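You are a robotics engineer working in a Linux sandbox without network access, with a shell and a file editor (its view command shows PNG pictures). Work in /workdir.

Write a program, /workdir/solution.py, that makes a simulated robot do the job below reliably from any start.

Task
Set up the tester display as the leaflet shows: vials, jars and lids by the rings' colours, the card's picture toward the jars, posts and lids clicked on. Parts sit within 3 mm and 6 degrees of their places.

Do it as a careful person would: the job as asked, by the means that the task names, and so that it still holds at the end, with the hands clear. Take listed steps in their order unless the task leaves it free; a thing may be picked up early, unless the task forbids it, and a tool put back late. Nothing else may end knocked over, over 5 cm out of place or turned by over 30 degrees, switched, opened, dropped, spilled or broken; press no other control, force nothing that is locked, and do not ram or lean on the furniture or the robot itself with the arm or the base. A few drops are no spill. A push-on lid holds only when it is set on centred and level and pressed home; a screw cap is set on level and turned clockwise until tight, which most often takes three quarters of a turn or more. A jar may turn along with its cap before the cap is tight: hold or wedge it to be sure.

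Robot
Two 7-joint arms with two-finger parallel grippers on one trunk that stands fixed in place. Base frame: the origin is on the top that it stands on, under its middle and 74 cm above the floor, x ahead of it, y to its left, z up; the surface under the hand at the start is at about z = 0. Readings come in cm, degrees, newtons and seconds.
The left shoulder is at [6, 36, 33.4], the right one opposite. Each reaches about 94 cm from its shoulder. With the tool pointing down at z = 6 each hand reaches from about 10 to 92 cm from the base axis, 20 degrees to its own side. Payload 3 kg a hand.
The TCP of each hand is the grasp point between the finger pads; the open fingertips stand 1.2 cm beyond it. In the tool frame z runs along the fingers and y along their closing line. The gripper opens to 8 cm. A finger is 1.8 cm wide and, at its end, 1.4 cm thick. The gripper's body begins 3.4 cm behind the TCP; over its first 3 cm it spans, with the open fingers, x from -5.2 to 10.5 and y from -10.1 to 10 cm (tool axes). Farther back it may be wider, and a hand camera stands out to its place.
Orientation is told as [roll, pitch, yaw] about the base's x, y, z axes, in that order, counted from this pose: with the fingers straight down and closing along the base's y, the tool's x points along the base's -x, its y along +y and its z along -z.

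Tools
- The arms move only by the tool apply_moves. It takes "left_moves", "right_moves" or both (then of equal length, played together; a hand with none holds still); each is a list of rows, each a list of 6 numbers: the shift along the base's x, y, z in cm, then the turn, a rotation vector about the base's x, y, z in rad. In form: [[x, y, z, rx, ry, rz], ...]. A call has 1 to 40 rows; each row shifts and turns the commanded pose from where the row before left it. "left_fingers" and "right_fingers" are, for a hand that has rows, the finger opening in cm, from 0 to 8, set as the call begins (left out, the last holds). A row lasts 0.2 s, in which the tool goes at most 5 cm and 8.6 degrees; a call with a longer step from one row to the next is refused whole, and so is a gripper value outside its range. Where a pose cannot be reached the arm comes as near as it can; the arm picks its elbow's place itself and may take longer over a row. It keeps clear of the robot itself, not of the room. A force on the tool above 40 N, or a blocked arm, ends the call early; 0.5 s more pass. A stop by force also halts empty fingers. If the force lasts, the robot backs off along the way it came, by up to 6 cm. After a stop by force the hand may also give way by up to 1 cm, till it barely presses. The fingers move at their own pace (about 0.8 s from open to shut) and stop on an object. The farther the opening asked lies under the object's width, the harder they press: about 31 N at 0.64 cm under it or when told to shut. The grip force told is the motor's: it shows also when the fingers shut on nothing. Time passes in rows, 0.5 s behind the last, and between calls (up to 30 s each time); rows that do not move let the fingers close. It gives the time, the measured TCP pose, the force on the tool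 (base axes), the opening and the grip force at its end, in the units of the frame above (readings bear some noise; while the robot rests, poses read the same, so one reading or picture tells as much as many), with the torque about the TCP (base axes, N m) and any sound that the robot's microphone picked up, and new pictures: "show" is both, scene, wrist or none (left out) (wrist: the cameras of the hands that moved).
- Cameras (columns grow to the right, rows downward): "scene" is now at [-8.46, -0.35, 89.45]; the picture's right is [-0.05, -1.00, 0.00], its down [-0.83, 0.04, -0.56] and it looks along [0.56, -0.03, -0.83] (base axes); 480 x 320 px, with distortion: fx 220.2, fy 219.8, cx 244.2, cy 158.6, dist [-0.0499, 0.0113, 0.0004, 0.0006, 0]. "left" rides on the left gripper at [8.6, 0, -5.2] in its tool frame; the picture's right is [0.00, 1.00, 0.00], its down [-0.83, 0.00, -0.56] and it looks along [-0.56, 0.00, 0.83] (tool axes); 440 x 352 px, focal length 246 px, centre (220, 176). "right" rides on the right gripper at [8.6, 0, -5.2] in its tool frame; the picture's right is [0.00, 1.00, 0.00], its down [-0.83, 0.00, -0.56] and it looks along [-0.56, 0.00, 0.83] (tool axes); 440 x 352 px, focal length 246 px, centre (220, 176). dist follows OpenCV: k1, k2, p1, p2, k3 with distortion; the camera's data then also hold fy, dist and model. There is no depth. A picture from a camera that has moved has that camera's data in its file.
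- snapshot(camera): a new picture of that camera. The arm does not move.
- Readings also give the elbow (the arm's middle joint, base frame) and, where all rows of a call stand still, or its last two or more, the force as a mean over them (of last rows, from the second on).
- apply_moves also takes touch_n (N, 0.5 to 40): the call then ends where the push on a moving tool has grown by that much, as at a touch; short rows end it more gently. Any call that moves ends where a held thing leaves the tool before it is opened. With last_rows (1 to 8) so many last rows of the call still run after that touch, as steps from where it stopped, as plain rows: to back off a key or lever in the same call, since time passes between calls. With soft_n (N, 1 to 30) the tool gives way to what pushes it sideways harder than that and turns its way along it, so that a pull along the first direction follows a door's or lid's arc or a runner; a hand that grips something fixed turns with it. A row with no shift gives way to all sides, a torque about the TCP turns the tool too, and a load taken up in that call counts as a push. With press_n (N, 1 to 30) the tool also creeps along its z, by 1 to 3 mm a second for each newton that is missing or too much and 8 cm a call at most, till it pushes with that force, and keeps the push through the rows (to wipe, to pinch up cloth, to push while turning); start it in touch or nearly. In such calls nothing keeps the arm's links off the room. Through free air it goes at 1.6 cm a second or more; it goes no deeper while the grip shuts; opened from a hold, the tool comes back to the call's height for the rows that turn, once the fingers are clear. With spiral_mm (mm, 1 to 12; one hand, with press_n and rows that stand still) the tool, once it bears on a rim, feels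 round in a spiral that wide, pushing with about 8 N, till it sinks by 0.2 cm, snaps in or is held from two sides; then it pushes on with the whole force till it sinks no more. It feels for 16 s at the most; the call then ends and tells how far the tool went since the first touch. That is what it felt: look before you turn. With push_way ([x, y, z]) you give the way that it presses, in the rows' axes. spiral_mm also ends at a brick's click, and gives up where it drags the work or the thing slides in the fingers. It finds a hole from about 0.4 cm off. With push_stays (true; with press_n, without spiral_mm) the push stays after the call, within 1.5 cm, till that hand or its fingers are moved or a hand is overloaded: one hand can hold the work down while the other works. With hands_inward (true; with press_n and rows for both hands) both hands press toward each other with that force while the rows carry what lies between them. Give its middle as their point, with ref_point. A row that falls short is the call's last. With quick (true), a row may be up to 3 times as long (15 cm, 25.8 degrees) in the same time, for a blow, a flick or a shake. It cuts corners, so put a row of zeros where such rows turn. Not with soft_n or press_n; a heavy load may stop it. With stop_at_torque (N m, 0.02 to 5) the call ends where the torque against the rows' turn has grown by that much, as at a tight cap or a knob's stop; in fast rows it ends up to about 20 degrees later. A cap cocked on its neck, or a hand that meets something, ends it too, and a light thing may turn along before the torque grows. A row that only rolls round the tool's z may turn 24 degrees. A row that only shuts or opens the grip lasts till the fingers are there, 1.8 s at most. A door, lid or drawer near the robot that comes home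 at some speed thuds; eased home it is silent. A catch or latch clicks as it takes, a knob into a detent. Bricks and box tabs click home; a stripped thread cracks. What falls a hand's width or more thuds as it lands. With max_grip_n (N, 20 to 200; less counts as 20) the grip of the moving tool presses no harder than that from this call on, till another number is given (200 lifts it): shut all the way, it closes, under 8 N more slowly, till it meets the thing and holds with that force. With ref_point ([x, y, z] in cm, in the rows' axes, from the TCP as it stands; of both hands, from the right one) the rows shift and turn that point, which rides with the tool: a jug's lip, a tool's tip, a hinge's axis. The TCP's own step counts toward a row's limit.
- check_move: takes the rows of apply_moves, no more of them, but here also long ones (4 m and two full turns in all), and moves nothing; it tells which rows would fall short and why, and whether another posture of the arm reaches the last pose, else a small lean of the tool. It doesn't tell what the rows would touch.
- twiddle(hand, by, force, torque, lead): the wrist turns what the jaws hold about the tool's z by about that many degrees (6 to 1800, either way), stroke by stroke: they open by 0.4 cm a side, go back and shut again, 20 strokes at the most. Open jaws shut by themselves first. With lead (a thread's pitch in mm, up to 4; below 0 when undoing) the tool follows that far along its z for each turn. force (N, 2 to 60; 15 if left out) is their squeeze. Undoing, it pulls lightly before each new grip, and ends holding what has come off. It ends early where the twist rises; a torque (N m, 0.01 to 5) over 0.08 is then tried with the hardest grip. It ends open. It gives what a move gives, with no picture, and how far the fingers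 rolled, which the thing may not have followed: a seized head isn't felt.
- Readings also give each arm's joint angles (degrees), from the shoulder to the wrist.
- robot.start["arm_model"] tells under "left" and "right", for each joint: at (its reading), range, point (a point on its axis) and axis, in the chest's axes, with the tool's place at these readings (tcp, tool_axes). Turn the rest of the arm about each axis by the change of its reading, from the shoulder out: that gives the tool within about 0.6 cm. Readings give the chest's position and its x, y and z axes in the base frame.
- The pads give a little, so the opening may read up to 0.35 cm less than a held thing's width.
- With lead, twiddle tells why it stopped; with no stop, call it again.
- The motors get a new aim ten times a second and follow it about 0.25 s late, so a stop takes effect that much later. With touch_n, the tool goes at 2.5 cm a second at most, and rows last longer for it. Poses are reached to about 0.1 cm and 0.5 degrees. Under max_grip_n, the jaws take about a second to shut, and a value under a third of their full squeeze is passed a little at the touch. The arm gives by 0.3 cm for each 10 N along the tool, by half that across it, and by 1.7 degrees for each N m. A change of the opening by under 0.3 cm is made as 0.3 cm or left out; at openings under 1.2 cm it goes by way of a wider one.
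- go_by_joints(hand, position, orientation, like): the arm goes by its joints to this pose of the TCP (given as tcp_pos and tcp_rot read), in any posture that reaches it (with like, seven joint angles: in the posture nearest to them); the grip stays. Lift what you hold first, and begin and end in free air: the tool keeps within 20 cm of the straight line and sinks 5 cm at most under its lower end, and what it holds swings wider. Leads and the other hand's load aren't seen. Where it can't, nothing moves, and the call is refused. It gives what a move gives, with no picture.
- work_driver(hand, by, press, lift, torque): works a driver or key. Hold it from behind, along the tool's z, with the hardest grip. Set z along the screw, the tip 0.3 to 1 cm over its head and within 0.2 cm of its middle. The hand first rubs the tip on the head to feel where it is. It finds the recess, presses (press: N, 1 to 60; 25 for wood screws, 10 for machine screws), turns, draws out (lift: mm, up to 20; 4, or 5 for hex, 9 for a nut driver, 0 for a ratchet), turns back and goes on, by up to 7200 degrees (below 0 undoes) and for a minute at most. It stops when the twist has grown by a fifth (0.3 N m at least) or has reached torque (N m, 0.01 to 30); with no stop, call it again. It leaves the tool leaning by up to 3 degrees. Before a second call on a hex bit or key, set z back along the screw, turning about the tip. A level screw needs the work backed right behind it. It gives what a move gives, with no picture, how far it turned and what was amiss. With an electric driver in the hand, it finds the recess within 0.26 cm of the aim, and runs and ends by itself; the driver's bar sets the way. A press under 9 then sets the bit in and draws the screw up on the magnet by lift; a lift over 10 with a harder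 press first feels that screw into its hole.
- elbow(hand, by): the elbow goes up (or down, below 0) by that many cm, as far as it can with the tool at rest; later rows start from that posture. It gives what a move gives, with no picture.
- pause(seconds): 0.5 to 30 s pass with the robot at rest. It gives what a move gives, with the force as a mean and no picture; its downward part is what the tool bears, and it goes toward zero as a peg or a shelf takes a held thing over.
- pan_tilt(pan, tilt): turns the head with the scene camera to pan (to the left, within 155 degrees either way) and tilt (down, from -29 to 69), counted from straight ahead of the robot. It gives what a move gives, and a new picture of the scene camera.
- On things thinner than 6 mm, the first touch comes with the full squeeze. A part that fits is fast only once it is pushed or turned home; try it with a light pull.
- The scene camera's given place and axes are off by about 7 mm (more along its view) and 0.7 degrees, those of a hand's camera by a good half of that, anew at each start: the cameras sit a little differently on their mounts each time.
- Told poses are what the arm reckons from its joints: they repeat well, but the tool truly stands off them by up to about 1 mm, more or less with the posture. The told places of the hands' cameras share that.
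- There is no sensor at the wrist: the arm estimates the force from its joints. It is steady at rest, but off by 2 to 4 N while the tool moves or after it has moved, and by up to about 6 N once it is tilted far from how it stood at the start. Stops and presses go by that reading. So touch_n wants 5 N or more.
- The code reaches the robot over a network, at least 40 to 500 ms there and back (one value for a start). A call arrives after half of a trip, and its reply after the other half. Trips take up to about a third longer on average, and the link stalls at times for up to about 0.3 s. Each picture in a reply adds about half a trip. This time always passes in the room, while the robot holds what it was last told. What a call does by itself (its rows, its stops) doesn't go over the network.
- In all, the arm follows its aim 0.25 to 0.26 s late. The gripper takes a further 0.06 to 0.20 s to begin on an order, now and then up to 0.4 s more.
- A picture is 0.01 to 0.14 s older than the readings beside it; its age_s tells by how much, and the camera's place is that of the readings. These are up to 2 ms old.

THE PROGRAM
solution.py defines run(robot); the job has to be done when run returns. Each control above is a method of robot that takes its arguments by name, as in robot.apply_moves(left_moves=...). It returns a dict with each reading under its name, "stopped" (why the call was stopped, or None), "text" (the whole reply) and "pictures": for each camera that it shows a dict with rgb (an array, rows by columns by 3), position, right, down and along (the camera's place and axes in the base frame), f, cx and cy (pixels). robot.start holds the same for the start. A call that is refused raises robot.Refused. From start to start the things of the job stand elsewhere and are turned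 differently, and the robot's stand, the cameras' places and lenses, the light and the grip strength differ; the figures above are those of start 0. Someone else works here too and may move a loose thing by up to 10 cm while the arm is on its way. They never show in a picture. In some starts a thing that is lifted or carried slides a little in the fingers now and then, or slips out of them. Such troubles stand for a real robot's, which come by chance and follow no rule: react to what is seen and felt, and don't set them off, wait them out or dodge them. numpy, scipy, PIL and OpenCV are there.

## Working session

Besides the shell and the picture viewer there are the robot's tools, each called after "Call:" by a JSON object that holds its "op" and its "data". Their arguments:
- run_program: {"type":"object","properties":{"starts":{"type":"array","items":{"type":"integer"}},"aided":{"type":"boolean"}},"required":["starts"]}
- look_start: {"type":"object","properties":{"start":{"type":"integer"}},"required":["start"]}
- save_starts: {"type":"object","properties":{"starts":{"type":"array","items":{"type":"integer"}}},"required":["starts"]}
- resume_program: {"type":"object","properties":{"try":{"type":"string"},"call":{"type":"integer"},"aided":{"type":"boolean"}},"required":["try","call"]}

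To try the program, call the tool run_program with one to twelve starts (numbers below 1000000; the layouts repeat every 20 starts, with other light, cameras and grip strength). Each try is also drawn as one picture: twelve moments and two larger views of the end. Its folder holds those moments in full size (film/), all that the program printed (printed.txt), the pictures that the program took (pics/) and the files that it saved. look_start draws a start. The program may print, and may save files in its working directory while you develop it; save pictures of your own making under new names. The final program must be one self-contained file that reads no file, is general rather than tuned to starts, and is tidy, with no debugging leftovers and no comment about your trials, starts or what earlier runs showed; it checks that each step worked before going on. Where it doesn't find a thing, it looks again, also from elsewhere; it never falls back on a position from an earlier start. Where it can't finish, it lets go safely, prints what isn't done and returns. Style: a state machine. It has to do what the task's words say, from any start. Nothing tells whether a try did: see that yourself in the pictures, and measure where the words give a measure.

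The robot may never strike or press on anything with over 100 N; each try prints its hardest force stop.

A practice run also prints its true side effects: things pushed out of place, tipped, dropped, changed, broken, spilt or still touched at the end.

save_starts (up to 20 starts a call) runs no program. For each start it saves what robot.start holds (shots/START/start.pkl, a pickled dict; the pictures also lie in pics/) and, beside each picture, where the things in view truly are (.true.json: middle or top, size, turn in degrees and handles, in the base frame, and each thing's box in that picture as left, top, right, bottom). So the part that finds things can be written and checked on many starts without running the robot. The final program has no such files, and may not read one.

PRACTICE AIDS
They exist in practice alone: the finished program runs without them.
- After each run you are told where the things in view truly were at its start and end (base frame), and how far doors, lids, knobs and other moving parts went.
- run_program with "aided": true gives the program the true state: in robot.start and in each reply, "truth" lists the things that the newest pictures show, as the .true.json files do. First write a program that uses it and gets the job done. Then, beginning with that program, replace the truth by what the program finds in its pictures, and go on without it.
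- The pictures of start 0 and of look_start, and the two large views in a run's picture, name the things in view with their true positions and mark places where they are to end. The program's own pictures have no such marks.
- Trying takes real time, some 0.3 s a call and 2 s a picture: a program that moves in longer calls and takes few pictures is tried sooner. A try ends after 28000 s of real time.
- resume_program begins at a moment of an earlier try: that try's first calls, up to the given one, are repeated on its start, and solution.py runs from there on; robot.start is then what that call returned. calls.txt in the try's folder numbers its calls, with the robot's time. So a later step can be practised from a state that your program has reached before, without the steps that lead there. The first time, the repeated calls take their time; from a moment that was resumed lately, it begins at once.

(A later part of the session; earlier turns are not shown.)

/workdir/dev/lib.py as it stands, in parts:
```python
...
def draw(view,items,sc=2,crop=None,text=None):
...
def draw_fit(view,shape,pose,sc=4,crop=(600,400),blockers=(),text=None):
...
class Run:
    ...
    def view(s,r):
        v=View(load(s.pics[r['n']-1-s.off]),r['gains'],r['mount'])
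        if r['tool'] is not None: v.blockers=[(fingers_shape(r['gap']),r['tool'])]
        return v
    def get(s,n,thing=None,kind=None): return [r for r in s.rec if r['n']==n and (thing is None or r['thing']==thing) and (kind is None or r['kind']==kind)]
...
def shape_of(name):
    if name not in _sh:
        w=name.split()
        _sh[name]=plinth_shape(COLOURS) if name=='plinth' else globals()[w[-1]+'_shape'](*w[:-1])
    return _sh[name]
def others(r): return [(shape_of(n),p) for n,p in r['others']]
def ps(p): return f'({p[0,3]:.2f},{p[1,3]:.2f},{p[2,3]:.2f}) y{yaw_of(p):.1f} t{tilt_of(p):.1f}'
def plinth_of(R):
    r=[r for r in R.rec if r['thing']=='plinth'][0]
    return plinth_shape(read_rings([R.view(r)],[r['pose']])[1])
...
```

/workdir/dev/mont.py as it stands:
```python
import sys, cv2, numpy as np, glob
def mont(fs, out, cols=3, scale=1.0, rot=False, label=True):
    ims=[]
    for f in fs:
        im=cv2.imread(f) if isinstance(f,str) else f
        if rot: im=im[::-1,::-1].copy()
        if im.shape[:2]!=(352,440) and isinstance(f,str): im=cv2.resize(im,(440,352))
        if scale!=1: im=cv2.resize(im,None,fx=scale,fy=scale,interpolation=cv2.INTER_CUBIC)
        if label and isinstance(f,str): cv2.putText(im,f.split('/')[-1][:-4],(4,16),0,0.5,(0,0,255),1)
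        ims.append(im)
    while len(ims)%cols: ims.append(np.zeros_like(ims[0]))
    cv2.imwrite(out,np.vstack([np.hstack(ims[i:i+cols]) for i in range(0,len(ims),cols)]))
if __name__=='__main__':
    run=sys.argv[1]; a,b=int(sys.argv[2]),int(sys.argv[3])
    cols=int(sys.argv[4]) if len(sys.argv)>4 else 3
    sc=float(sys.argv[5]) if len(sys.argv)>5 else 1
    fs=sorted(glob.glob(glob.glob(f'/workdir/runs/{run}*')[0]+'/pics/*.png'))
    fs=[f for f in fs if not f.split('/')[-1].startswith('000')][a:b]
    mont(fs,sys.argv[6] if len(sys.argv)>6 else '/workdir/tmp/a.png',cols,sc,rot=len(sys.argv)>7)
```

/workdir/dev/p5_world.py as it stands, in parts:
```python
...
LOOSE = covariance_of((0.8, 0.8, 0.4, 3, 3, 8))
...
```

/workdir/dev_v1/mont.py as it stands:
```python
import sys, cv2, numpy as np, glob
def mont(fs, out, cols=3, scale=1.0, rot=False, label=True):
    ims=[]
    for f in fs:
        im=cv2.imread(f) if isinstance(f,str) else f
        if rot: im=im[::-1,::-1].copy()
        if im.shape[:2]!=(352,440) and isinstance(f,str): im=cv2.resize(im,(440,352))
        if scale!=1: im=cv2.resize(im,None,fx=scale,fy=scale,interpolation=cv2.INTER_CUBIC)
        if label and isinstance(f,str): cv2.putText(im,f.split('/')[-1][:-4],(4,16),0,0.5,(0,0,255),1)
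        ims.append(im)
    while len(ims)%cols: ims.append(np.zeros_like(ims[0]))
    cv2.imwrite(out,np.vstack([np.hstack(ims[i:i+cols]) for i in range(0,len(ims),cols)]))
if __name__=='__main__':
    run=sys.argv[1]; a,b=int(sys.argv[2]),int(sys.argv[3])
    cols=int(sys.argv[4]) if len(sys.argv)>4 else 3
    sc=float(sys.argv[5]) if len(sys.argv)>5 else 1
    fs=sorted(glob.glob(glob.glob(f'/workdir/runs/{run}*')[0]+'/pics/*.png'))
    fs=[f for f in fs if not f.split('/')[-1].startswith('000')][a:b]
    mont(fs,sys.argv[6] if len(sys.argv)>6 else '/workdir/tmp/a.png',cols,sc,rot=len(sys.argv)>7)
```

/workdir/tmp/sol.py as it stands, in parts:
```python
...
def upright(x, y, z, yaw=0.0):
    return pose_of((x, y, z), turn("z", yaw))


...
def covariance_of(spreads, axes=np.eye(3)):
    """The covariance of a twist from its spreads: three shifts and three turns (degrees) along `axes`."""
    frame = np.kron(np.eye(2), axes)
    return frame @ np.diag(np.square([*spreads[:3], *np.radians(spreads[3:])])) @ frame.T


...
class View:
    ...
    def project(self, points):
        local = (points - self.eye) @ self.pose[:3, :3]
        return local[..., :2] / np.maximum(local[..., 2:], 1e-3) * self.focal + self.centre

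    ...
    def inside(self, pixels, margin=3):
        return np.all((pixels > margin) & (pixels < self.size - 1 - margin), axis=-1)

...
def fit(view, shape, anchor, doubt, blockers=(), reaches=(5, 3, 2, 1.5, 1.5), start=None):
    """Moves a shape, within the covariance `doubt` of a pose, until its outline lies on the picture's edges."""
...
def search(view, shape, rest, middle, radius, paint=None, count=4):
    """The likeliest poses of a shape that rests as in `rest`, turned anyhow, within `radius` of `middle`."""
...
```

Call:
{"op": "run_program", "data": {"starts": [24,12,13,14,15,19,38,20]}}

```text
start 24: the program ran to its end; ended at 937 s after 444 calls; force stops 0; side effects: none; picture: runs/017_start24/film.png
truly, at the start (base frame, cm): display plinth middle [54.3, -6.2, 1.3], turned 170.0 degrees; display riser middle [48.9, -32.8, 2.6], turned -99.0 degrees; header card middle [35.8, -38.0, 4.8], turned 92.0 degrees; pink serum vial middle [67.3, -27.6, 3.2], turned 4.0 degrees; pink cream jar middle [67.6, 11.1, 1.6], turned -6.0 degrees; teal serum vial middle [54.3, -48.0, 3.8], turned 68.0 degrees; teal cream jar middle [64.5, 21.8, 1.9], turned -22.0 degrees; orange serum vial middle [58.3, -28.5, 3.8], turned -167.0 degrees; orange cream jar middle [52.0, 15.5, 2.2], turned 90.0 degrees; purple serum vial middle [66.6, -43.5, 1.1], turned -90.0 degrees; purple cream jar middle [52.0, 22.7, 2.2], turned 90.0 degrees; card post middle [41.0, 30.5, 4.6], turned 90.0 degrees; card post middle [52.0, 30.5, 4.6], turned 90.0 degrees; pink jar lid middle [38.0, 22.7, 1.3], turned 90.0 degrees; teal jar lid middle [38.8, 14.6, 1.3], turned 178.0 degrees; orange jar lid middle [45.0, 22.7, 1.3], turned 90.0 degrees
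truly, at the end (base frame, cm): display plinth middle [54.4, -6.2, 1.3], turned 170.0 degrees; display riser middle [54.2, -7.5, 3.4], turned 170.0 degrees; header card middle [53.2, -13.2, 11.8], turned 170.0 degrees; pink serum vial middle [62.8, -9.0, 7.4], turned 34.0 degrees; pink cream jar middle [63.9, -2.3, 3.0], turned -21.0 degrees; teal serum vial middle [57.0, -8.0, 7.4], turned 112.0 degrees; teal cream jar middle [58.2, -1.3, 3.0], turned 39.0 degrees; orange serum vial middle [51.3, -7.0, 7.4], turned 148.0 degrees; orange cream jar middle [52.6, -0.3, 3.0], turned 75.0 degrees; purple serum vial middle [45.6, -6.0, 7.4], turned -80.0 degrees; purple cream jar middle [46.9, 0.8, 3.0], turned 60.0 degrees; card post middle [46.2, -11.9, 5.4], turned 170.0 degrees; card post middle [60.0, -14.4, 5.4], turned 170.0 degrees; pink jar lid middle [63.9, -2.3, 4.5], turned 60.0 degrees; teal jar lid middle [58.2, -1.3, 4.5], turned 166.0 degrees; orange jar lid middle [52.6, -0.3, 4.5], turned 75.0 degrees
post: set
post: set
riser: set
card: set
purple vial: set
pink vial: set
orange vial: set
teal vial: set
purple jar: set
orange jar: set
pink jar: set
teal jar: set
carry (purple lid): the left hand was stopped: stopped in row 5 (left hand): the held thing left the tool; the commanded pose is now the measured one
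purple lid: set
orange lid: set
teal lid: set
pink lid: set
The display is set up.
calls 444 pics 100 sim 936s real 955s

start 12: the program ran to its end; ended at 818 s after 430 calls; force stops 0; side effects: none; picture: runs/017_start12/film.png
truly, at the start (base frame, cm): display plinth middle [51.7, -0.9, 1.3], turned 151.0 degrees; display riser middle [48.3, -32.4, 2.6], turned -107.0 degrees; header card middle [35.8, -33.1, 4.8], turned 90.0 degrees; pink serum vial middle [66.0, -26.5, 3.2], turned 172.0 degrees; pink cream jar middle [61.3, 18.3, 2.2], turned -124.0 degrees; teal serum vial middle [60.5, -38.7, 3.8], turned 93.0 degrees; teal cream jar middle [59.0, 27.7, 2.2], turned 90.0 degrees; orange serum vial middle [57.5, -24.5, 3.8], turned 90.0 degrees; orange cream jar middle [50.6, 17.0, 2.2], turned -1.0 degrees; purple serum vial middle [62.4, -33.6, 3.8], turned -101.0 degrees; purple cream jar middle [52.0, 27.7, 2.2], turned 90.0 degrees; card post middle [41.0, 35.5, 4.6], turned 90.0 degrees; card post middle [52.0, 35.5, 4.6], turned 90.0 degrees; pink jar lid middle [38.0, 27.7, 1.3], turned 90.0 degrees; teal jar lid middle [37.4, 19.5, 1.3], turned 63.0 degrees; orange jar lid middle [45.0, 27.7, 1.3], turned 90.0 degrees
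truly, at the end (base frame, cm): display plinth middle [51.7, -0.8, 1.3], turned 151.0 degrees; display riser middle [51.1, -2.0, 3.4], turned -29.0 degrees; header card middle [48.2, -7.0, 11.8], turned 151.0 degrees; pink serum vial middle [58.7, -6.2, 7.4], turned -172.0 degrees; pink cream jar middle [62.0, -0.2, 3.0], turned -125.0 degrees; teal serum vial middle [53.6, -3.4, 7.4], turned 154.0 degrees; teal cream jar middle [56.9, 2.6, 3.0], turned 60.0 degrees; orange serum vial middle [48.6, -0.6, 7.4], turned 75.0 degrees; orange cream jar middle [51.8, 5.3, 3.0], turned -16.0 degrees; purple serum vial middle [43.5, 2.2, 7.4], turned -57.0 degrees; purple cream jar middle [46.7, 8.2, 3.0], turned 43.0 degrees; card post middle [54.4, -10.4, 5.4], turned 151.0 degrees; card post middle [42.1, -3.7, 5.4], turned 151.0 degrees; pink jar lid middle [62.0, -0.2, 4.5], turned 60.0 degrees; teal jar lid middle [56.9, 2.6, 4.5], turned 47.0 degrees; orange jar lid middle [51.8, 5.3, 4.5], turned 120.0 degrees
post: set
post: set
riser: set
card: set
pink vial: set
orange vial: set
purple vial: set
teal vial: set
purple jar: set
teal jar: set
orange jar: set
pink jar: set
purple lid: set
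orange lid: set
pink lid: set
teal lid: set
The display is set up.
calls 430 pics 98 sim 818s real 791s

start 13: the program ran to its end; ended at 1093 s after 517 calls; force stops 0; side effects: none; picture: runs/017_start13/film.png
truly, at the start (base frame, cm): display plinth middle [57.3, 1.4, 1.3], turned 11.0 degrees; display riser middle [47.5, -28.0, 2.6], turned 108.0 degrees; header card middle [36.2, -32.5, 4.8], turned 90.0 degrees; pink serum vial middle [67.9, -29.2, 3.2], turned 75.0 degrees; pink cream jar middle [59.0, 20.5, 2.2], turned 90.0 degrees; teal serum vial middle [56.2, -48.5, 1.1], turned 2.0 degrees; teal cream jar middle [66.8, 16.7, 1.6], turned 86.0 degrees; orange serum vial middle [56.0, -22.1, 3.8], turned -75.0 degrees; orange cream jar middle [52.0, 20.5, 2.2], turned 90.0 degrees; purple serum vial middle [61.2, -35.8, 3.8], turned 7.0 degrees; purple cream jar middle [52.0, 27.7, 2.2], turned 90.0 degrees; card post middle [41.0, 35.5, 4.6], turned 90.0 degrees; card post middle [52.0, 35.5, 4.6], turned 90.0 degrees; pink jar lid middle [38.0, 27.7, 1.3], turned 90.0 degrees; teal jar lid middle [38.0, 20.5, 1.3], turned 90.0 degrees; orange jar lid middle [45.0, 27.7, 1.3], turned 90.0 degrees
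truly, at the end (base frame, cm): display plinth middle [57.2, 1.4, 1.3], turned 11.0 degrees; display riser middle [57.0, 2.7, 3.4], turned 11.0 degrees; header card middle [56.0, 8.3, 11.8], turned 11.0 degrees; pink serum vial middle [48.5, 1.0, 7.4], turned 105.0 degrees; pink cream jar middle [49.8, -5.6, 3.0], turned 42.0 degrees; teal serum vial middle [54.2, 2.2, 7.4], turned 119.0 degrees; teal cream jar middle [55.4, -4.6, 3.0], turned -36.0 degrees; orange serum vial middle [59.9, 3.2, 7.4], turned -60.0 degrees; orange cream jar middle [61.1, -3.4, 3.0], turned 105.0 degrees; purple serum vial middle [65.5, 4.3, 7.4], turned 37.0 degrees; purple cream jar middle [66.8, -2.3, 3.0], turned 38.0 degrees; card post middle [62.8, 9.7, 5.4], turned 11.0 degrees; card post middle [49.0, 7.0, 5.4], turned 11.0 degrees; pink jar lid middle [49.8, -5.6, 4.5], turned 60.0 degrees; teal jar lid middle [55.4, -4.6, 4.5], turned 64.0 degrees; orange jar lid middle [61.1, -3.4, 4.5], turned 60.0 degrees
post: set
post: set
riser: set
card: set
teal vial: set
purple vial: set
pink vial: set
orange vial: set
carry (purple jar): the left hand was stopped: stopped in row 5 (left hand): the held thing left the tool; the commanded pose is now the measured one
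purple jar: set
approach (pink jar): no grip is free and in reach
grasp (pink jar): the left hand was stopped: stopped in row 4 (left hand): the held thing left the tool; the commanded pose is now the measured one
pink jar: set
orange jar: set
teal jar: set
purple lid: set
teal lid: set
orange lid: set
pink lid: set
The display is set up.
calls 517 pics 111 sim 1093s real 1115s

start 14: the program ran to its end; ended at 833 s after 438 calls; force stops 0; side effects: none; picture: runs/017_start14/film.png
truly, at the start (base frame, cm): display plinth middle [52.1, -2.0, 1.3], turned 82.0 degrees; display riser middle [46.3, -31.9, 2.6], turned 91.0 degrees; header card middle [36.0, -32.0, 4.8], turned 91.0 degrees; pink serum vial middle [56.6, -30.1, 3.8], turned 68.0 degrees; pink cream jar middle [67.9, 20.3, 1.6], turned 155.0 degrees; teal serum vial middle [40.6, -38.0, 3.8], turned -48.0 degrees; teal cream jar middle [67.3, 28.1, 1.6], turned -132.0 degrees; orange serum vial middle [57.7, -23.4, 3.8], turned 91.0 degrees; orange cream jar middle [52.0, 20.5, 2.2], turned 90.0 degrees; purple serum vial middle [57.8, -34.6, 3.8], turned 91.0 degrees; purple cream jar middle [53.1, 27.3, 2.2], turned -28.0 degrees; card post middle [41.0, 35.5, 4.6], turned 90.0 degrees; card post middle [52.0, 35.5, 4.6], turned 90.0 degrees; pink jar lid middle [38.0, 27.7, 1.3], turned 90.0 degrees; teal jar lid middle [38.0, 20.5, 1.3], turned 90.0 degrees; orange jar lid middle [45.0, 27.7, 1.3], turned 90.0 degrees
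truly, at the end (base frame, cm): display plinth middle [52.0, -2.0, 1.3], turned 82.0 degrees; display riser middle [50.7, -1.8, 3.4], turned 82.0 degrees; header card middle [45.0, -1.0, 11.8], turned 82.0 degrees; pink serum vial middle [49.6, -10.4, 7.4], turned 98.0 degrees; teal serum vial middle [50.3, -4.7, 7.4], turned -63.0 degrees; teal cream jar middle [57.1, -5.5, 3.0], turned -161.0 degrees; orange serum vial middle [51.1, 1.1, 7.4], turned 136.0 degrees; orange cream jar middle [57.8, 0.1, 3.0], turned 75.0 degrees; purple serum vial middle [51.9, 6.8, 7.4], turned 136.0 degrees; purple cream jar middle [58.5, 6.0, 3.0], turned -57.0 degrees; card post middle [45.9, 5.9, 5.4], turned 82.0 degrees; card post middle [44.0, -8.0, 5.4], turned 82.0 degrees; pink jar lid middle [56.3, -11.3, 4.5], turned 45.0 degrees; teal jar lid middle [57.1, -5.5, 4.5], turned 75.0 degrees; orange jar lid middle [57.8, 0.1, 4.5], turned 90.0 degrees; purple jar lid middle [58.5, 6.0, 4.5], turned -160.0 degrees
post: set
post: set
align (riser): the display is not seen where it stood
riser: set
card: set
purple vial: set
orange vial: set
pink vial: set
teal vial: set
purple jar: set
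orange jar: set
pink jar: set
teal jar: set
orange lid: set
pink lid: set
teal lid: set
purple lid: set
The display is set up.
calls 438 pics 97 sim 833s real 808s

start 15: the program ran to its end; ended at 587 s after 376 calls; force stops 0; side effects: none; picture: runs/017_start15/film.png
truly, at the start (base frame, cm): display plinth middle [53.3, 8.8, 1.3], turned 157.0 degrees; display riser middle [65.4, -24.8, 2.4], turned 98.0 degrees; header card middle [36.8, -20.6, 4.8], turned 89.0 degrees; pink serum vial middle [58.6, -18.3, 3.8], turned 89.0 degrees; pink cream jar middle [67.8, 38.7, 1.6], turned 130.0 degrees; teal serum vial middle [55.4, -30.4, 3.8], turned 141.0 degrees; teal cream jar middle [59.0, 37.7, 2.2], turned 90.0 degrees; orange serum vial middle [58.8, -12.7, 3.8], turned 89.0 degrees; orange cream jar middle [56.3, 29.3, 2.2], turned -2.0 degrees; purple serum vial middle [58.5, -23.9, 3.8], turned 89.0 degrees; purple cream jar middle [52.0, 37.7, 2.2], turned 90.0 degrees; card post middle [41.0, 45.5, 4.6], turned 90.0 degrees; card post middle [52.0, 45.5, 4.6], turned 90.0 degrees; pink jar lid middle [38.0, 37.7, 1.3], turned 90.0 degrees; teal jar lid middle [38.0, 30.5, 1.3], turned 90.0 degrees; orange jar lid middle [45.0, 37.7, 1.3], turned 90.0 degrees
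truly, at the end (base frame, cm): display plinth middle [53.3, 8.8, 1.3], turned 157.0 degrees; display riser middle [65.4, -24.8, 2.4], turned 98.0 degrees; header card middle [50.6, 2.2, 11.8], turned 157.0 degrees; pink serum vial middle [58.6, -18.3, 3.8], turned 89.0 degrees; pink cream jar middle [63.4, 10.4, 3.0], turned 100.0 degrees; teal serum vial middle [55.4, -30.4, 3.8], turned 141.0 degrees; teal cream jar middle [58.0, 12.8, 3.0], turned 60.0 degrees; orange serum vial middle [58.8, -12.7, 3.8], turned 89.0 degrees; orange cream jar middle [52.8, 15.0, 3.0], turned 19.0 degrees; purple serum vial middle [58.5, -23.9, 3.8], turned 89.0 degrees; purple cream jar middle [47.4, 17.3, 3.0], turned 45.0 degrees; card post middle [56.9, -0.4, 5.4], turned 157.0 degrees; card post middle [44.1, 5.0, 5.4], turned 157.0 degrees; pink jar lid middle [63.4, 10.4, 4.5], turned 120.0 degrees; teal jar lid middle [58.0, 12.8, 4.5], turned 75.0 degrees; orange jar lid middle [52.8, 15.0, 4.5], turned 78.0 degrees
post: set
post: set
card: set
purple jar: set
orange jar: set
pink jar: set
teal jar: set
orange lid: set
purple lid: set
teal lid: set
pink lid: set
Not done: riser, pink vial, teal vial, orange vial, purple vial
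calls 376 pics 86 sim 587s real 537s

start 19: the program ran to its end; ended at 641 s after 370 calls; force stops 0; side effects: none; picture: runs/017_start19/film.png
truly, at the start (base frame, cm): display plinth middle [53.3, -7.2, 1.3], turned 154.0 degrees; display riser middle [47.1, -33.7, 2.6], turned 104.0 degrees; header card middle [36.2, -37.5, 4.8], turned 90.0 degrees; pink serum vial middle [61.1, -34.6, 3.8], turned -166.0 degrees; pink cream jar middle [68.8, 17.3, 1.6], turned 66.0 degrees; teal serum vial middle [66.8, -50.2, 1.1], turned -95.0 degrees; teal cream jar middle [61.1, 22.9, 2.2], turned -18.0 degrees; orange serum vial middle [62.4, -30.1, 3.8], turned -5.0 degrees; orange cream jar middle [52.0, 15.5, 2.2], turned 90.0 degrees; purple serum vial middle [60.1, -42.0, 3.8], turned 133.0 degrees; purple cream jar middle [52.0, 22.7, 2.2], turned 90.0 degrees; card post middle [41.0, 30.5, 4.6], turned 90.0 degrees; card post middle [52.0, 30.5, 4.6], turned 90.0 degrees; pink jar lid middle [38.0, 22.7, 1.3], turned 90.0 degrees; teal jar lid middle [38.0, 15.5, 1.3], turned 90.0 degrees; orange jar lid middle [45.0, 22.7, 1.3], turned 90.0 degrees
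truly, at the end (base frame, cm): display plinth middle [53.3, -7.1, 1.3], turned 155.0 degrees; display riser middle [47.2, -33.6, 2.6], turned 105.0 degrees; header card middle [50.2, -13.5, 11.8], turned 155.0 degrees; pink serum vial middle [61.1, -34.6, 3.8], turned -166.0 degrees; pink cream jar middle [63.5, -5.8, 3.0], turned 52.0 degrees; teal serum vial middle [66.8, -50.2, 1.1], turned -95.0 degrees; teal cream jar middle [58.2, -3.4, 3.0], turned -49.0 degrees; orange serum vial middle [62.4, -30.1, 3.8], turned -5.0 degrees; orange cream jar middle [53.0, -0.9, 3.0], turned 75.0 degrees; purple serum vial middle [60.1, -42.0, 3.8], turned 133.0 degrees; purple cream jar middle [47.8, 1.6, 3.0], turned 92.0 degrees; card post middle [43.9, -10.5, 5.4], turned 155.0 degrees; card post middle [56.6, -16.5, 5.4], turned 154.0 degrees; pink jar lid middle [63.5, -5.8, 4.5], turned 60.0 degrees; teal jar lid middle [58.2, -3.4, 4.5], turned 120.0 degrees; orange jar lid middle [53.0, -0.9, 4.5], turned 63.0 degrees
post: set
post: set
align (riser): the display is not seen where it stood
align (riser): the display is not seen where it stood
align (riser): the display is not seen where it stood
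align (riser): the display is not seen where it stood
align (riser): the display is not seen where it stood
align (riser): the display is not seen where it stood
align (riser): the display is not seen where it stood
align (riser): the display is not seen where it stood
card: set
purple jar: set
orange jar: set
pink jar: set
teal jar: set
purple lid: set
teal lid: set
orange lid: set
pink lid: set
Not done: riser, pink vial, teal vial, orange vial, purple vial
calls 370 pics 82 sim 641s real 675s

start 38: the program ran to its end; ended at 217 s after 101 calls; force stops 0; side effects: none; picture: runs/017_start38/film.png
truly, at the start (base frame, cm): display plinth middle [47.1, 5.9, 1.3], turned -48.0 degrees; display riser middle [58.6, -18.2, 2.6], turned 111.0 degrees; header card middle [55.7, -32.7, 4.8], turned 135.0 degrees; pink serum vial middle [70.0, -14.6, 3.8], turned 102.0 degrees; pink cream jar middle [34.8, 23.2, 2.2], turned 122.0 degrees; teal serum vial middle [83.1, -19.6, 3.2], turned 59.0 degrees; teal cream jar middle [33.8, 34.6, 1.6], turned -66.0 degrees; orange serum vial middle [64.8, -10.3, 3.8], turned 155.0 degrees; orange cream jar middle [29.3, 15.9, 2.2], turned 135.0 degrees; purple serum vial middle [81.0, -14.7, 3.2], turned 34.0 degrees; purple cream jar middle [22.4, 20.7, 2.2], turned 40.0 degrees; card post middle [11.0, 18.7, 4.6], turned 135.0 degrees; card post middle [18.7, 26.5, 4.6], turned 135.0 degrees; pink jar lid middle [14.4, 11.1, 1.3], turned 135.0 degrees; teal jar lid middle [19.4, 6.0, 1.3], turned 135.0 degrees; orange jar lid middle [19.3, 16.1, 1.3], turned 135.0 degrees
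truly, at the end (base frame, cm): display plinth middle [47.1, 5.9, 1.3], turned -48.0 degrees; display riser middle [58.6, -18.2, 2.6], turned 111.0 degrees; header card middle [55.7, -32.7, 4.8], turned 135.0 degrees; pink serum vial middle [70.0, -14.6, 3.8], turned 102.0 degrees; pink cream jar middle [34.8, 23.2, 2.2], turned 122.0 degrees; teal serum vial middle [83.1, -19.6, 3.2], turned 59.0 degrees; teal cream jar middle [33.8, 34.6, 1.6], turned -66.0 degrees; orange serum vial middle [64.8, -10.3, 3.8], turned 155.0 degrees; orange cream jar middle [29.3, 15.9, 2.2], turned 135.0 degrees; purple serum vial middle [81.0, -14.7, 3.2], turned 34.0 degrees; purple cream jar middle [22.4, 20.7, 2.2], turned 40.0 degrees; card post middle [11.0, 18.7, 4.6], turned 135.0 degrees; card post middle [18.7, 26.5, 4.6], turned 135.0 degrees; pink jar lid middle [14.4, 11.1, 1.3], turned 135.0 degrees; teal jar lid middle [19.4, 6.0, 1.3], turned 135.0 degrees; orange jar lid middle [19.3, 16.1, 1.3], turned 135.0 degrees
find_parts (table): it found no way there; nothing moved
find_parts (post): it found no way there; nothing moved
approach (post): it found no way there; nothing moved
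approach (post): it found no way there; nothing moved
approach (post): it found no way there; nothing moved
approach (post): it found no way there; nothing moved
approach (post): it found no way there; nothing moved
approach (post): it found no way there; nothing moved
approach (post): it found no way there; nothing moved
approach (post): it found no way there; nothing moved
approach (post): it found no way there; nothing moved
stopped early
calls 79 pics 15 sim 216s real 270s

start 20: the program ran to its end; ended at 915 s after 475 calls; force stops 0; side effects: none; picture: runs/017_start20/film.png
truly, at the start (base frame, cm): display plinth middle [55.2, -2.2, 1.3], turned -70.0 degrees; display riser middle [48.0, -27.7, 2.6], turned 134.0 degrees; header card middle [36.2, -32.5, 4.8], turned 90.0 degrees; pink serum vial middle [67.5, -27.8, 3.2], turned 174.0 degrees; pink cream jar middle [68.4, 22.5, 1.6], turned -172.0 degrees; teal serum vial middle [58.1, -44.6, 3.8], turned -179.0 degrees; teal cream jar middle [61.7, 28.4, 2.2], turned -111.0 degrees; orange serum vial middle [67.3, -22.2, 1.1], turned 96.0 degrees; orange cream jar middle [52.0, 20.5, 2.2], turned 90.0 degrees; purple serum vial middle [67.0, -34.3, 3.2], turned -44.0 degrees; purple cream jar middle [52.0, 27.7, 2.2], turned 90.0 degrees; card post middle [41.0, 35.5, 4.6], turned 90.0 degrees; card post middle [52.0, 35.5, 4.6], turned 90.0 degrees; pink jar lid middle [38.0, 27.7, 1.3], turned 90.0 degrees; teal jar lid middle [38.0, 20.5, 1.3], turned 90.0 degrees; orange jar lid middle [45.0, 27.7, 1.3], turned 90.0 degrees
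truly, at the end (base frame, cm): display plinth middle [54.9, -2.0, 1.3], turned -70.0 degrees; display riser middle [56.3, -1.5, 3.4], turned 110.0 degrees; header card middle [61.5, 0.5, 11.8], turned -70.0 degrees; pink serum vial middle [53.2, 6.7, 7.4], turned -141.0 degrees; pink cream jar middle [46.7, 4.3, 3.0], turned 158.0 degrees; teal serum vial middle [55.3, 1.2, 7.4], turned -134.0 degrees; teal cream jar middle [48.8, -1.2, 3.0], turned -141.0 degrees; orange serum vial middle [57.3, -4.3, 7.4], turned 27.0 degrees; orange cream jar middle [50.8, -6.5, 3.0], turned 86.0 degrees; purple serum vial middle [59.4, -9.7, 7.4], turned 16.0 degrees; purple cream jar middle [52.8, -12.1, 3.0], turned 63.0 degrees; card post middle [64.0, -6.1, 5.4], turned 110.0 degrees; card post middle [59.2, 7.1, 5.4], turned 110.0 degrees; pink jar lid middle [46.7, 4.3, 4.5], turned 75.0 degrees; teal jar lid middle [48.8, -1.2, 4.5], turned 60.0 degrees; orange jar lid middle [50.8, -6.5, 4.5], turned 62.0 degrees
post: set
post: set
riser: set
card: set
carry (orange vial): the right hand does not reach its goal
orange vial: set
teal vial: set
pink vial: set
purple vial: set
orange jar: set
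purple jar: set
teal jar: set
pink jar: set
purple lid: set
pink lid: set
orange lid: set
teal lid: set
The display is set up.
calls 475 pics 103 sim 915s real 924s
```

```bash
cd /workdir/dev; grep -n "find .* riser\|== find_parts" /workdir/runs/017_start15/log.txt | head -14; grep -n -A7 "== align riser" /workdir/runs/017_start19/log.txt | head -24 | cut -c1-200; grep -n -A7 "== align riser" /workdir/runs/017_start14/log.txt | head -12 | cut -c1-200; sed -n 50,110p /workdir/runs/017_start38/log.txt | grep -v " find " | cut -c1-200
```

```text
50:[ 37    64s r  42] == find_parts None 
59:[ 43    74s r  50]   find 11 riser q0.00 v0.00 
73:[ 43    74s r  54]   find 11 riser q0.00 v0.00 
86:[ 48    86s r  67]   find 12 riser q0.00 v0.00 
94:[ 48    86s r  74]   find 12 riser q0.00 v0.00 
105:[ 53    98s r  87]   find 13 riser q0.00 v0.00 
112:[ 57   104s r  97]   find 14 riser q0.00 v0.00 
122:[ 62   116s r 107]   find 15 riser q0.00 v0.00 
129:[ 66   124s r 117]   find 16 riser q0.00 v0.00 
134:[ 70   128s r 123]   find 17 riser q0.00 v0.00 
139:[ 74   132s r 128]   find 18 riser q0.00 v0.00 
240:[127   211s r 213] == find_parts riser 
247:[133   219s r 220]   find 31 riser q0.00 v0.00 
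253:[138   226s r 224]   find 32 riser q0.00 v0.00 
249:[123   263s r 326] == align riser 
250-[124   263s r 326]     pic 28 right
251-[124   263s r 326]   held riser q0.78 v0.68 meas [-0.18 -0.14 -0.04  0.12 -0.23 -0.28] sd [0.07 0.07 0.07 0.3  0.31 0.3 ] used [-0.12 -0.05 -0.03  0.03 -0.12 -0.14]
252-[124   263s r 327]   match 28 plinth q0.92 v0.11 (53.46,-7.15,0.03) y154.2 t0.0 d [-0.1   0.03  0.02]
253-[124   263s r 327] !! TROUBLE align riser the display is not seen where it stood
254-[124   263s r 327] == recover riser h3.73 off [0.03 0.12]
255-[125   264s r 328]     apply r 1  [55.48, -9.63, 9.41] [-0.3, 0.1, 64.7] F [-1.2, -0.3, -0.3] g 3.0 J [27, 24, 1, 125, -2, 31, -35] ez 58.81  
256-[126   265s r 329]     apply r 2  [55.48, -9.64, 10.9] [0.0, 0.3, 64.2] F [-0.4, -0.3, -1.4] g 3.0 J [27, 22, 1, 125, -1, 33, -35] ez 59.5  
--
259:[127   267s r 330] == align riser 
260-[128   267s r 330]     pic 29 right
261-[128   267s r 330]   held riser q0.78 v0.68 meas [-0.05 -0.04 -0.    0.01 -0.12 -0.1 ] sd [0.07 0.07 0.07 0.3  0.31 0.3 ] used [-0.02 -0.01 -0.   -0.   -0.04 -0.03]
262-[128   267s r 330]   match 29 plinth q0.94 v0.11 (53.44,-7.14,0.03) y154.2 t0.0 d [-0.13  0.03  0.03]
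263-[128   267s r 330] !! TROUBLE align riser the display is not seen where it stood
264-[128   267s r 330] == recover riser h3.69 off [0.03 0.09]
265-[129   268s r 331]     apply r 1  [55.47, -9.68, 9.37] [-0.2, 0.2, 64.4] F [-1.6, -0.4, 0.2] g 3.0 J [27, 24, 1, 125, -2, 31, -35] ez 58.8  
266-[130   269s r 332]     apply r 2  [55.41, -9.7, 10.85] [-0.2, 0.2, 64.3] F [-0.7, -1.1, -0.6] g 3.0 J [27, 22, 1, 125, -1, 33, -35] ez 59.48  
--
269:[131   270s r 333] == align riser 
270-[132   270s r 334]     pic 30 right
271-[132   270s r 334]   held riser q0.79 v0.67 meas [-0.06 -0.06 -0.01  0.   -0.08 -0.07] sd [0.07 0.07 0.07 0.3  0.31 0.3 ] used [-0.02 -0.01 -0.   -0.   -0.02 -0.02]
272-[132   270s r 334]   match 30 plinth q0.93 v0.11 (53.45,-7.15,0.03) y154.2 t0.1 d [-0.12  0.03  0.03]
273-[132   270s r 334] !! TROUBLE align riser the display is not seen where it stood
274-[132   270s r 334] == recover riser h3.70 off [0.   0.07]
221:[117   250s r 289] == align riser 
222-[118   250s r 290]     pic 27 right
223-[118   250s r 294]   held riser q0.71 v0.69 meas [ 0.15 -0.08 -0.06  0.1  -0.1   0.19] sd [0.07 0.07 0.07 0.3  0.31 0.3 ] used [ 0.1  -0.03 -0.04  0.03 -0.08  0.1 ]
224-[118   250s r 294]   match 27 plinth q0.93 v0.12 (52.01,-1.94,0.01) y82.0 t0.1 d [-0.24 -0.08  0.  ]
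225-[118   250s r 294] !! TROUBLE align riser the display is not seen where it stood
226-[118   250s r 294] == recover riser h3.68 off [-0.05  0.01]
227-[119   255s r 297]     apply r 1  [50.55, -4.53, 9.36] [0.0, 0.1, -7.9] F [-0.7, 1.0, -1.5] g 2.98 J [32, 22, 3, 128, -2, 30, 45] ez 59.51  
228-[120   256s r 298]     apply r 2  [50.53, -4.54, 10.8] [-0.1, 0.1, -7.9] F [-0.3, 0.4, -2.7] g 2.98 J [32, 20, 3, 128, -2, 31, 44] ez 60.09  
--
233:[123   266s r 306] == align riser 
234-[124   266s r 307]     pic 28 right
235-[124   266s r 309]   held riser q0.75 v0.71 meas [-0.1   0.08  0.01  0.14 -0.21  0.07] sd [0.07 0.07 0.07 0.3  0.31 0.3 ] used [-0.04  0.02  0.    0.05 -0.08  0.02]
[ 37    76s r  48] == find_parts None 
[ 38    80s r  50]     apply r 6  [44.72, 7.8, 34.04] [0.0, -7.8, -40.0] F [0.7, -0.1, 0.8] g 8.0 J [48, 6, 3, 110, -9, 65, 95] ez 64.01  
[ 39    84s r  51]     go_by r 0  [42.04, -61.29, 42.03] [0.0, -0.2, -34.9] F [2.1, -0.8, 1.8] g 8.0 J [-34, -22, -1, 128, 0, 73, 0] ez 65.78  
[ 40    84s r  52]     pic 10 scene
[ 41    88s r  54]     go_by r 0  [66.03, -22.2, 33.99] [0.1, 17.9, 0.1] F [2.0, -0.2, 0.6] g 8.0 J [11, 24, 1, 82, 3, 91, 11] ez 59.11  
[ 42    89s r  55]     apply r 1 {'right_fingers': 8.0} [66.03, -22.09, 31.29] [0.1, 17.9, 0.1] F [4.0, -2.5, 0.6] g 8.0 J [11, 24, 1, 85, 3, 88, 11] ez 58.8  
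[ 43    89s r  55]     pic 11 right
[ 44   119s r 158]     apply r 1  [66.02, -22.09, 34.04] [0.1, 17.9, 0.1] F [1.7, -1.0, 0.0] g 8.0 J [11, 24, 1, 82, 3, 92, 12] ez 58.98  
[ 45   122s r 160]     go_by r 0  [50.04, 5.48, 37.97] [-0.1, 17.8, 29.8] F [1.7, -1.2, -0.1] g 8.0 J [42, 21, 0, 81, 4, 96, 12] ez 60.01  
[ 45   122s r 160] == recover None 
[ 46   124s r 161]     apply r 1 {'right_fingers': 8.0} [49.92, 5.59, 37.98] [-0.1, 17.8, 29.8] F [2.6, -2.2, 2.0] g 8.0 J [42, 21, 0, 81, 4, 96, 12] ez 60.01  
[ 46   124s r 161] == choose_part None 
[ 46   124s r 161] == find_parts post 
[ 47   128s r 162]     go_by r 0  [42.03, -61.23, 42.02] [0.1, -0.2, -34.7] F [2.4, -0.4, 1.7] g 8.0 J [-34, -22, -1, 128, 0, 73, 0] ez 65.8  
[ 48   128s r 163]     pic 12 scene
[ 49   132s r 165]     go_by r 0  [55.22, -18.68, 38.0] [0.9, 8.8, 12.4] F [3.4, -1.7, 2.3] g 8.0 J [14, -1, 4, 111, 2, 79, 6] ez 65.2  
[ 49   132s r 166] == recover post 
[ 50   134s r 166]     apply r 1 {'right_fingers': 8.0} [55.22, -18.68, 38.0] [0.9, 8.8, 12.4] F [3.3, -1.7, 2.3] g 8.0 J [14, -1, 4, 111, 2, 79, 6] ez 65.2  
[ 50   134s r 166] == choose_part post 
[ 50   134s r 166] == find_parts post 
[ 51   136s r 167]     go_by r 0  [42.04, -61.31, 42.02] [-0.1, 0.0, -35.1] F [1.7, -1.5, -1.1] g 8.0 J [-34, -22, -1, 128, 0, 73, 0] ez 65.8  
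[ 52   136s r 168]     pic 13 scene
[ 53   139s r 170]     go_by r 0  [67.15, -23.18, 34.01] [-0.1, 17.9, 89.9] F [0.7, -1.9, 0.4] g 8.0 J [16, 16, 1, 96, -18, 74, -67] ez 61.5  
[ 54   140s r 171]     apply r 1 {'right_fingers': 8.0} [67.13, -23.22, 31.23] [-0.1, 18.1, 89.9] F [0.3, 0.3, 1.4] g 8.0 J [16, 17, 1, 98, -19, 71, -66] ez 61.21  
[ 55   140s r 171]     pic 14 right
[ 55   140s r 171]   match 14 post q0.32 v0.54 (53.85,-31.14,1.64) y40.3 t88.9 d [ 0.38 -0.43 -0.03]
```

```bash
cd /workdir/dev; cat > d6.py <<'EOF'
from lib import *
ims=[]
R=Run('017_start15'); T=upright(65.4,-24.8,0.4,98)
k=0
for n in sorted({r['n'] for r in R.rec if r['thing']=='riser'}):
    r=R.get(n,'riser')[0]; v=R.view(r)
    if v.inside(v.project(T[:3,3]),10) and k<3:
        k+=1; m=fit(v,shape_of('riser'),T,covariance_of((1,1,1,10,10,8)),others(r),(7,4,3,2,1.5)); print(n,ps(m.pose),m.quality,m.painted,m.in_view)
        m=fit(v,shape_of('riser'),T,LOOSE,others(r),(7,4,3,2,1.5)); print(n,ps(m.pose),m.quality,m.painted,m.in_view,[ps(p) for p in search(v,shape_of('riser'),upright(0,0,.3),T[:3,3],20)])
        ims.append(draw_fit(v,shape_of('riser'),m.pose,2,(440,352),others(r),f'{n} q{m.quality:.2f}'))
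for name in ('017_start19','017_start14'):
    R=Run(name); k=0
    for r in R.rec:
        if r['thing']=='plinth' and r['state']=='align' and r['kind']=='match' and R.get(r['n'],'riser','held') and k<(2 if '19' in name else 1):
            k+=1; B=others(r); ims.append(draw_fit(R.view(r),plinth_of(R),r['pose'],1,None,B,f"{r['n']} q{r['q']:.2f} v{r['v']:.2f}"))
while len(ims)<6: ims.append(ims[0]*0)
cv2.imwrite('/workdir/tmp/a.png',np.vstack([np.hstack(ims[:3]),np.hstack(ims[3:6])]))
EOF
python3 d6.py
```

```text
12 (65.12,-24.72,0.44) y98.1 t6.7 0.9436731578518958 1.0 1.0
12 (65.14,-24.72,0.43) y98.1 t6.5 0.9429623141596066 1.0 1.0 ['(58.78,-21.13,0.30) y90.0 t0.0', '(59.81,-26.27,0.30) y95.0 t0.0', '(58.78,-14.95,0.30) y90.0 t0.0', '(57.75,-26.27,0.30) y80.0 t0.0']
16 (65.09,-24.71,0.47) y98.1 t6.7 0.8949018785656423 1.0 1.0
16 (65.11,-24.71,0.46) y98.1 t6.4 0.8938721360823022 1.0 1.0 ['(58.78,-21.13,0.30) y90.0 t0.0', '(58.78,-14.95,0.30) y90.0 t0.0', '(58.78,-26.27,0.30) y95.0 t0.0', '(64.96,-25.24,0.30) y100.0 t0.0']
17 (65.40,-24.72,0.32) y98.8 t4.4 0.9325741597294179 1.0 0.2694610778443114
17 (65.53,-24.71,0.34) y98.5 t2.7 0.9033125729173865 1.0 0.2781065088757396 ['(59.81,-17.01,0.30) y130.0 t0.0', '(58.78,-21.13,0.30) y55.0 t0.0', '(55.69,-26.27,0.30) y60.0 t0.0', '(62.90,-20.10,0.30) y140.0 t0.0']
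```

View /workdir/tmp/a.png

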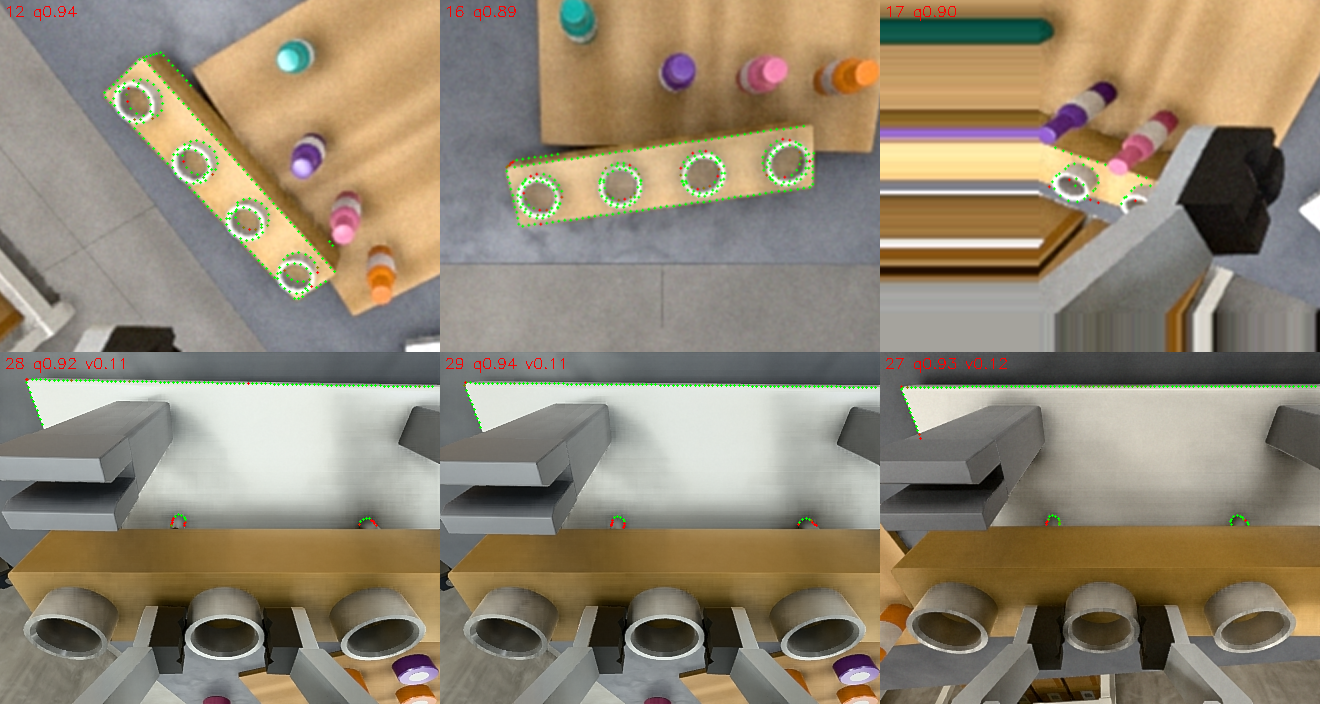

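```bash
cd /workdir/dev; grep " find 1[14] " /workdir/runs/017_start38/log.txt | grep -v q0.00 | cut -c1-120;  sed -n '/pic 14/,$p' /workdir/runs/017_start38/log.txt | grep -v " find \|END" | cut -c1-180 | head -30; grep END /workdir/runs/017_start38/log.txt | cut -c18-120; cat > d7.py <<'EOF'
from lib import *
R=Run('017_start38'); ims=[cv2.resize(cv2.imread(R.pics[9]),(660,440))]
for n in (11,15):
    r=R.get(n)[0]; ims.append(draw(R.view(r),[(shape_of(x['thing']),x['pose']) for x in R.get(n) if x['q']>.5],1.25))
cv2.imwrite('/workdir/tmp/a.png',np.hstack(ims))
EOF
python3 d7.py
```

```text
[ 43    89s r  98]   find 11 riser q0.92 v1.00 (58.61,-18.34,0.76) y111.7 t0.4
[ 43    89s r  99]   find 11 card q0.99 v0.92 (55.78,-32.86,0.60) y135.4 t0.1
[ 43    89s r  99]   find 11 pink vial q0.93 v1.00 (70.18,-14.45,0.16) y0.7 t1.1
[ 43    89s r 100]   find 11 teal vial q0.93 v1.00 (83.12,-19.49,0.07) y-0.1 t0.5
[ 43    89s r 100]   find 11 orange vial q0.85 v1.00 (64.80,-10.28,0.46) y-0.6 t0.6
[ 43    89s r 100]   find 11 purple vial q0.94 v1.00 (81.12,-14.57,-0.03) y-0.0 t1.6
[ 43    89s r 124]   find 11 post q0.87 v0.54 (53.47,-30.71,1.67) y39.9 t88.8
[ 43    89s r 143]   find 11 orange vial q0.85 v1.00 (64.78,-10.31,0.58) y-1.0 t0.7
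[ 55   140s r 177]   find 14 post q0.83 v0.67 (41.31,-29.31,1.29) y48.4 t90.3
[ 55   140s r 200]   find 14 post q0.77 v0.67 (41.27,-29.27,1.28) y48.2 t90.4
[ 55   140s r 216]   find 14 orange vial q0.86 v1.00 (64.72,-10.28,0.72) y0.2 t0.8
[ 55   140s r 171]     pic 14 right
[ 55   140s r 171]   match 14 post q0.32 v0.54 (53.85,-31.14,1.64) y40.3 t88.9 d [ 0.38 -0.43 -0.03]
[ 56   159s r 227]     apply r 1  [67.07, -23.28, 34.02] [0.0, 18.0, 90.0] F [2.1, -0.4, -0.7] g 8.0 J [16, 16, 1, 96, -18, 74, -67] ez 61.49  
[ 57   162s r 229]     go_by r 0  [24.02, 21.34, 34.05] [0.1, 17.9, 149.9] F [1.6, -0.8, 0.2] g 8.0 J [75, 12, 3, 101, -18, 73, -66] ez 62.6  
[ 58   164s r 229]     apply r 1 {'right_fingers': 8.0} [24.03, 21.32, 31.24] [0.1, 17.9, 149.8] F [1.0, -1.8, -0.4] g 8.0 J [75, 13, 3, 104, -19, 70, -65] ez 62.29  
[ 59   164s r 230]     pic 15 right
[ 59   164s r 232] == choose_part post 
[ 59   164s r 233]   plan post (18.59,26.45,0.45) y-43.9 t1.0 ('right', (6.4, 1.8, 0.0, 0.0, 15, 0.0, 0.6), 136, 133, np.float64(1.89)) 0.3s
[ 59   164s r 233]   plan post (10.72,18.58,0.20) y136.6 t0.4 ('right', (6.4, 1.8, 0.0, 0.0, 15, 0.0, 0.6), 137, 133, np.float64(1.34)) 0.1s
[ 59   164s r 233] == approach post 
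[ 59   164s r 233]   plan post (10.72,18.58,0.20) y136.6 t0.4 ('right', (6.4, 1.8, 0.0, 0.0, 15, 0.0, 0.6), 137, 133, np.float64(1.34)) 0.1s
[ 60   168s r 235]     apply r 1  [24.02, 21.3, 34.05] [0.1, 17.9, 149.9] F [0.8, -1.1, -1.9] g 8.0 J [74, 12, 3, 102, -18, 73, -66] ez 62.61  
[ 61   170s r 236]     go_by r 0  [16.42, 20.26, 37.99] [-1.1, 0.8, 145.0] F [2.6, -0.8, -1.0] g 8.0 J [74, 2, 6, 109, -2, 68, -64] ez 64.7  
[ 61   170s r 236] == recover post 
[ 62   171s r 237]     apply r 1 {'right_fingers': 8.0} [16.41, 20.26, 38.0] [-1.0, 0.8, 145.1] F [2.2, -1.1, -1.4] g 8.0 J [74, 2, 6, 109, -2, 68, -65] ez 64.7  
[ 62   171s r 237] == choose_part post 
[ 62   171s r 237]   plan post (18.59,26.45,0.45) y-43.9 t1.0 ('right', (6.4, 1.8, 0.0, 0.0, 15, 0.0, 0.6), 136, 133, np.float64(1.89)) 0.3s
[ 62   171s r 237]   plan post (10.72,18.58,0.20) y136.6 t0.4 ('left', (6.0, 2.6, 0, 90, -70, 0.72, 1.1), -133, 43, np.float64(1.89)) 0.4s
[ 62   171s r 237] == approach post 
[ 62   171s r 238]   plan post (18.59,26.45,0.45) y-43.9 t1.0 ('right', (6.4, 1.8, 0.0, 0.0, 15, 0.0, 0.6), 136, 133, np.float64(1.89)) 0.3s
[ 63   174s r 239]     go_by r 0  [17.24, 23.47, 37.98] [-0.3, -7.6, 141.0] F [2.7, -1.8, 0.6] g 8.0 J [72, 6, 6, 105, 6, 66, -66] ez 63.9  
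[ 63   174s r 239] == recover post 
[ 64   175s r 240]     apply r 1 {'right_fingers': 8.0} [17.23, 23.47, 37.98] [-0.4, -7.5, 141.1] F [2.7, -1.8, 0.5] g 8.0 J [72, 6, 6, 105, 6, 66, -66] ez 63.9  
[ 64   175s r 240] == choose_part post 
[ 64   175s r 240]   plan post (18.59,26.45,0.45) y-43.9 t1.0 ('right', (6.4, 1.8, 0.0, 0.0, 15, 0.0, 0.6), 136, 133, np.float64(3.39)) 0.4s
[ 64   175s r 241]   plan post (10.72,18.58,0.20) y136.6 t0.4 ('left', (6.0, 2.6, 0, 90, -70, 0.72, 1.1), -133, 43, np.float64(1.89)) 0.3s
[ 64   175s r 241] == approach post 
[ 64   175s r 241]   plan post (10.72,18.58,0.20) y136.6 t0.4 ('left', (6.0, 2.6, 0, 90, -70, 0.72, 1.1), -133, 43, np.float64(1.89)) 0.3s
[ 65   181s r 243]     go_by r 0  [42.09, -61.27, 42.0] [-0.1, 0.0, -35.0] F [2.0, -1.0, 0.3] g 8.0 J [-34, -22, -1, 128, -1, 73, 0] ez 65.8  
[ 66   184s r 245]     go_by l 0  [32.35, 22.18, 38.04] [6.9, 34.6, -48.4] F [0.7, -0.3, 1.6] g 8.0 J [36, -25, 1, 136, -13, 102, -12] ez 65.51  
] END plinth False 1.0 (array([47.09,  5.88,  1.47]), '(47.09,5.87,-0.00) y-47.2 t0.0')
] END post False 0.96 (array([18.64, 26.5 ,  4.45]), '(18.59,26.45,0.45) y-43.9 t1.0')
] END post False 0.94 (array([10.7, 18.6,  4.2]), '(10.72,18.58,0.20) y136.6 t0.4')
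] END riser False 0.92 (array([ 58.55, -18.3 ,   2.73]), '(58.56,-18.30,0.73) y111.7 t0.1')
] END card False 0.99 (array([ 55.75, -32.83,   4.83]), '(55.75,-32.83,0.63) y135.4 t0.1')
] END pink vial False 0.93 (array([ 70.02, -14.51,   3.66]), '(70.04,-14.48,0.52) y0.8 t0.8')
] END teal vial False 0.94 (array([ 83.12, -19.5 ,   3.2 ]), '(83.14,-19.47,0.06) y-0.7 t0.6')
] END orange vial False 0.85 (array([ 64.74, -10.34,   3.82]), '(64.74,-10.31,0.68) y-0.3 t0.6')
] END purple vial False 0.94 (array([ 81.01, -14.6 ,   3.15]), '(81.05,-14.56,0.01) y-1.1 t1.2')
] END pink jar False 0.96 (array([34.77, 23.15,  2.52]), '(34.80,23.17,0.97) y-7.8 t1.8')
] END teal jar False 0.94 (array([33.71, 34.42,  2.01]), '(33.71,34.44,0.45) y6.3 t0.9')
] END orange jar False 0.97 (array([29.43, 15.85,  2.05]), '(29.47,15.84,0.49) y0.5 t1.8')
] END purple jar False 0.91 (array([22.39, 20.66,  2.12]), '(22.37,20.65,0.56) y-0.2 t0.6')
] END pink lid False 0.98 (array([14.25, 10.89,  0.94]), '(14.25,10.89,0.28) y1.3 t0.7')
] END teal lid False 1.0 (array([19.46,  5.79,  0.97]), '(19.45,5.79,0.32) y1.6 t0.3')
] END orange lid False 0.95 (array([19.25, 15.94,  0.95]), '(19.25,15.95,0.29) y-0.2 t1.5')
] END purple lid False 0.92 (array([26.25,  7.1 ,  1.17]), '(26.25,7.11,0.51) y-0.3 t0.4')
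```

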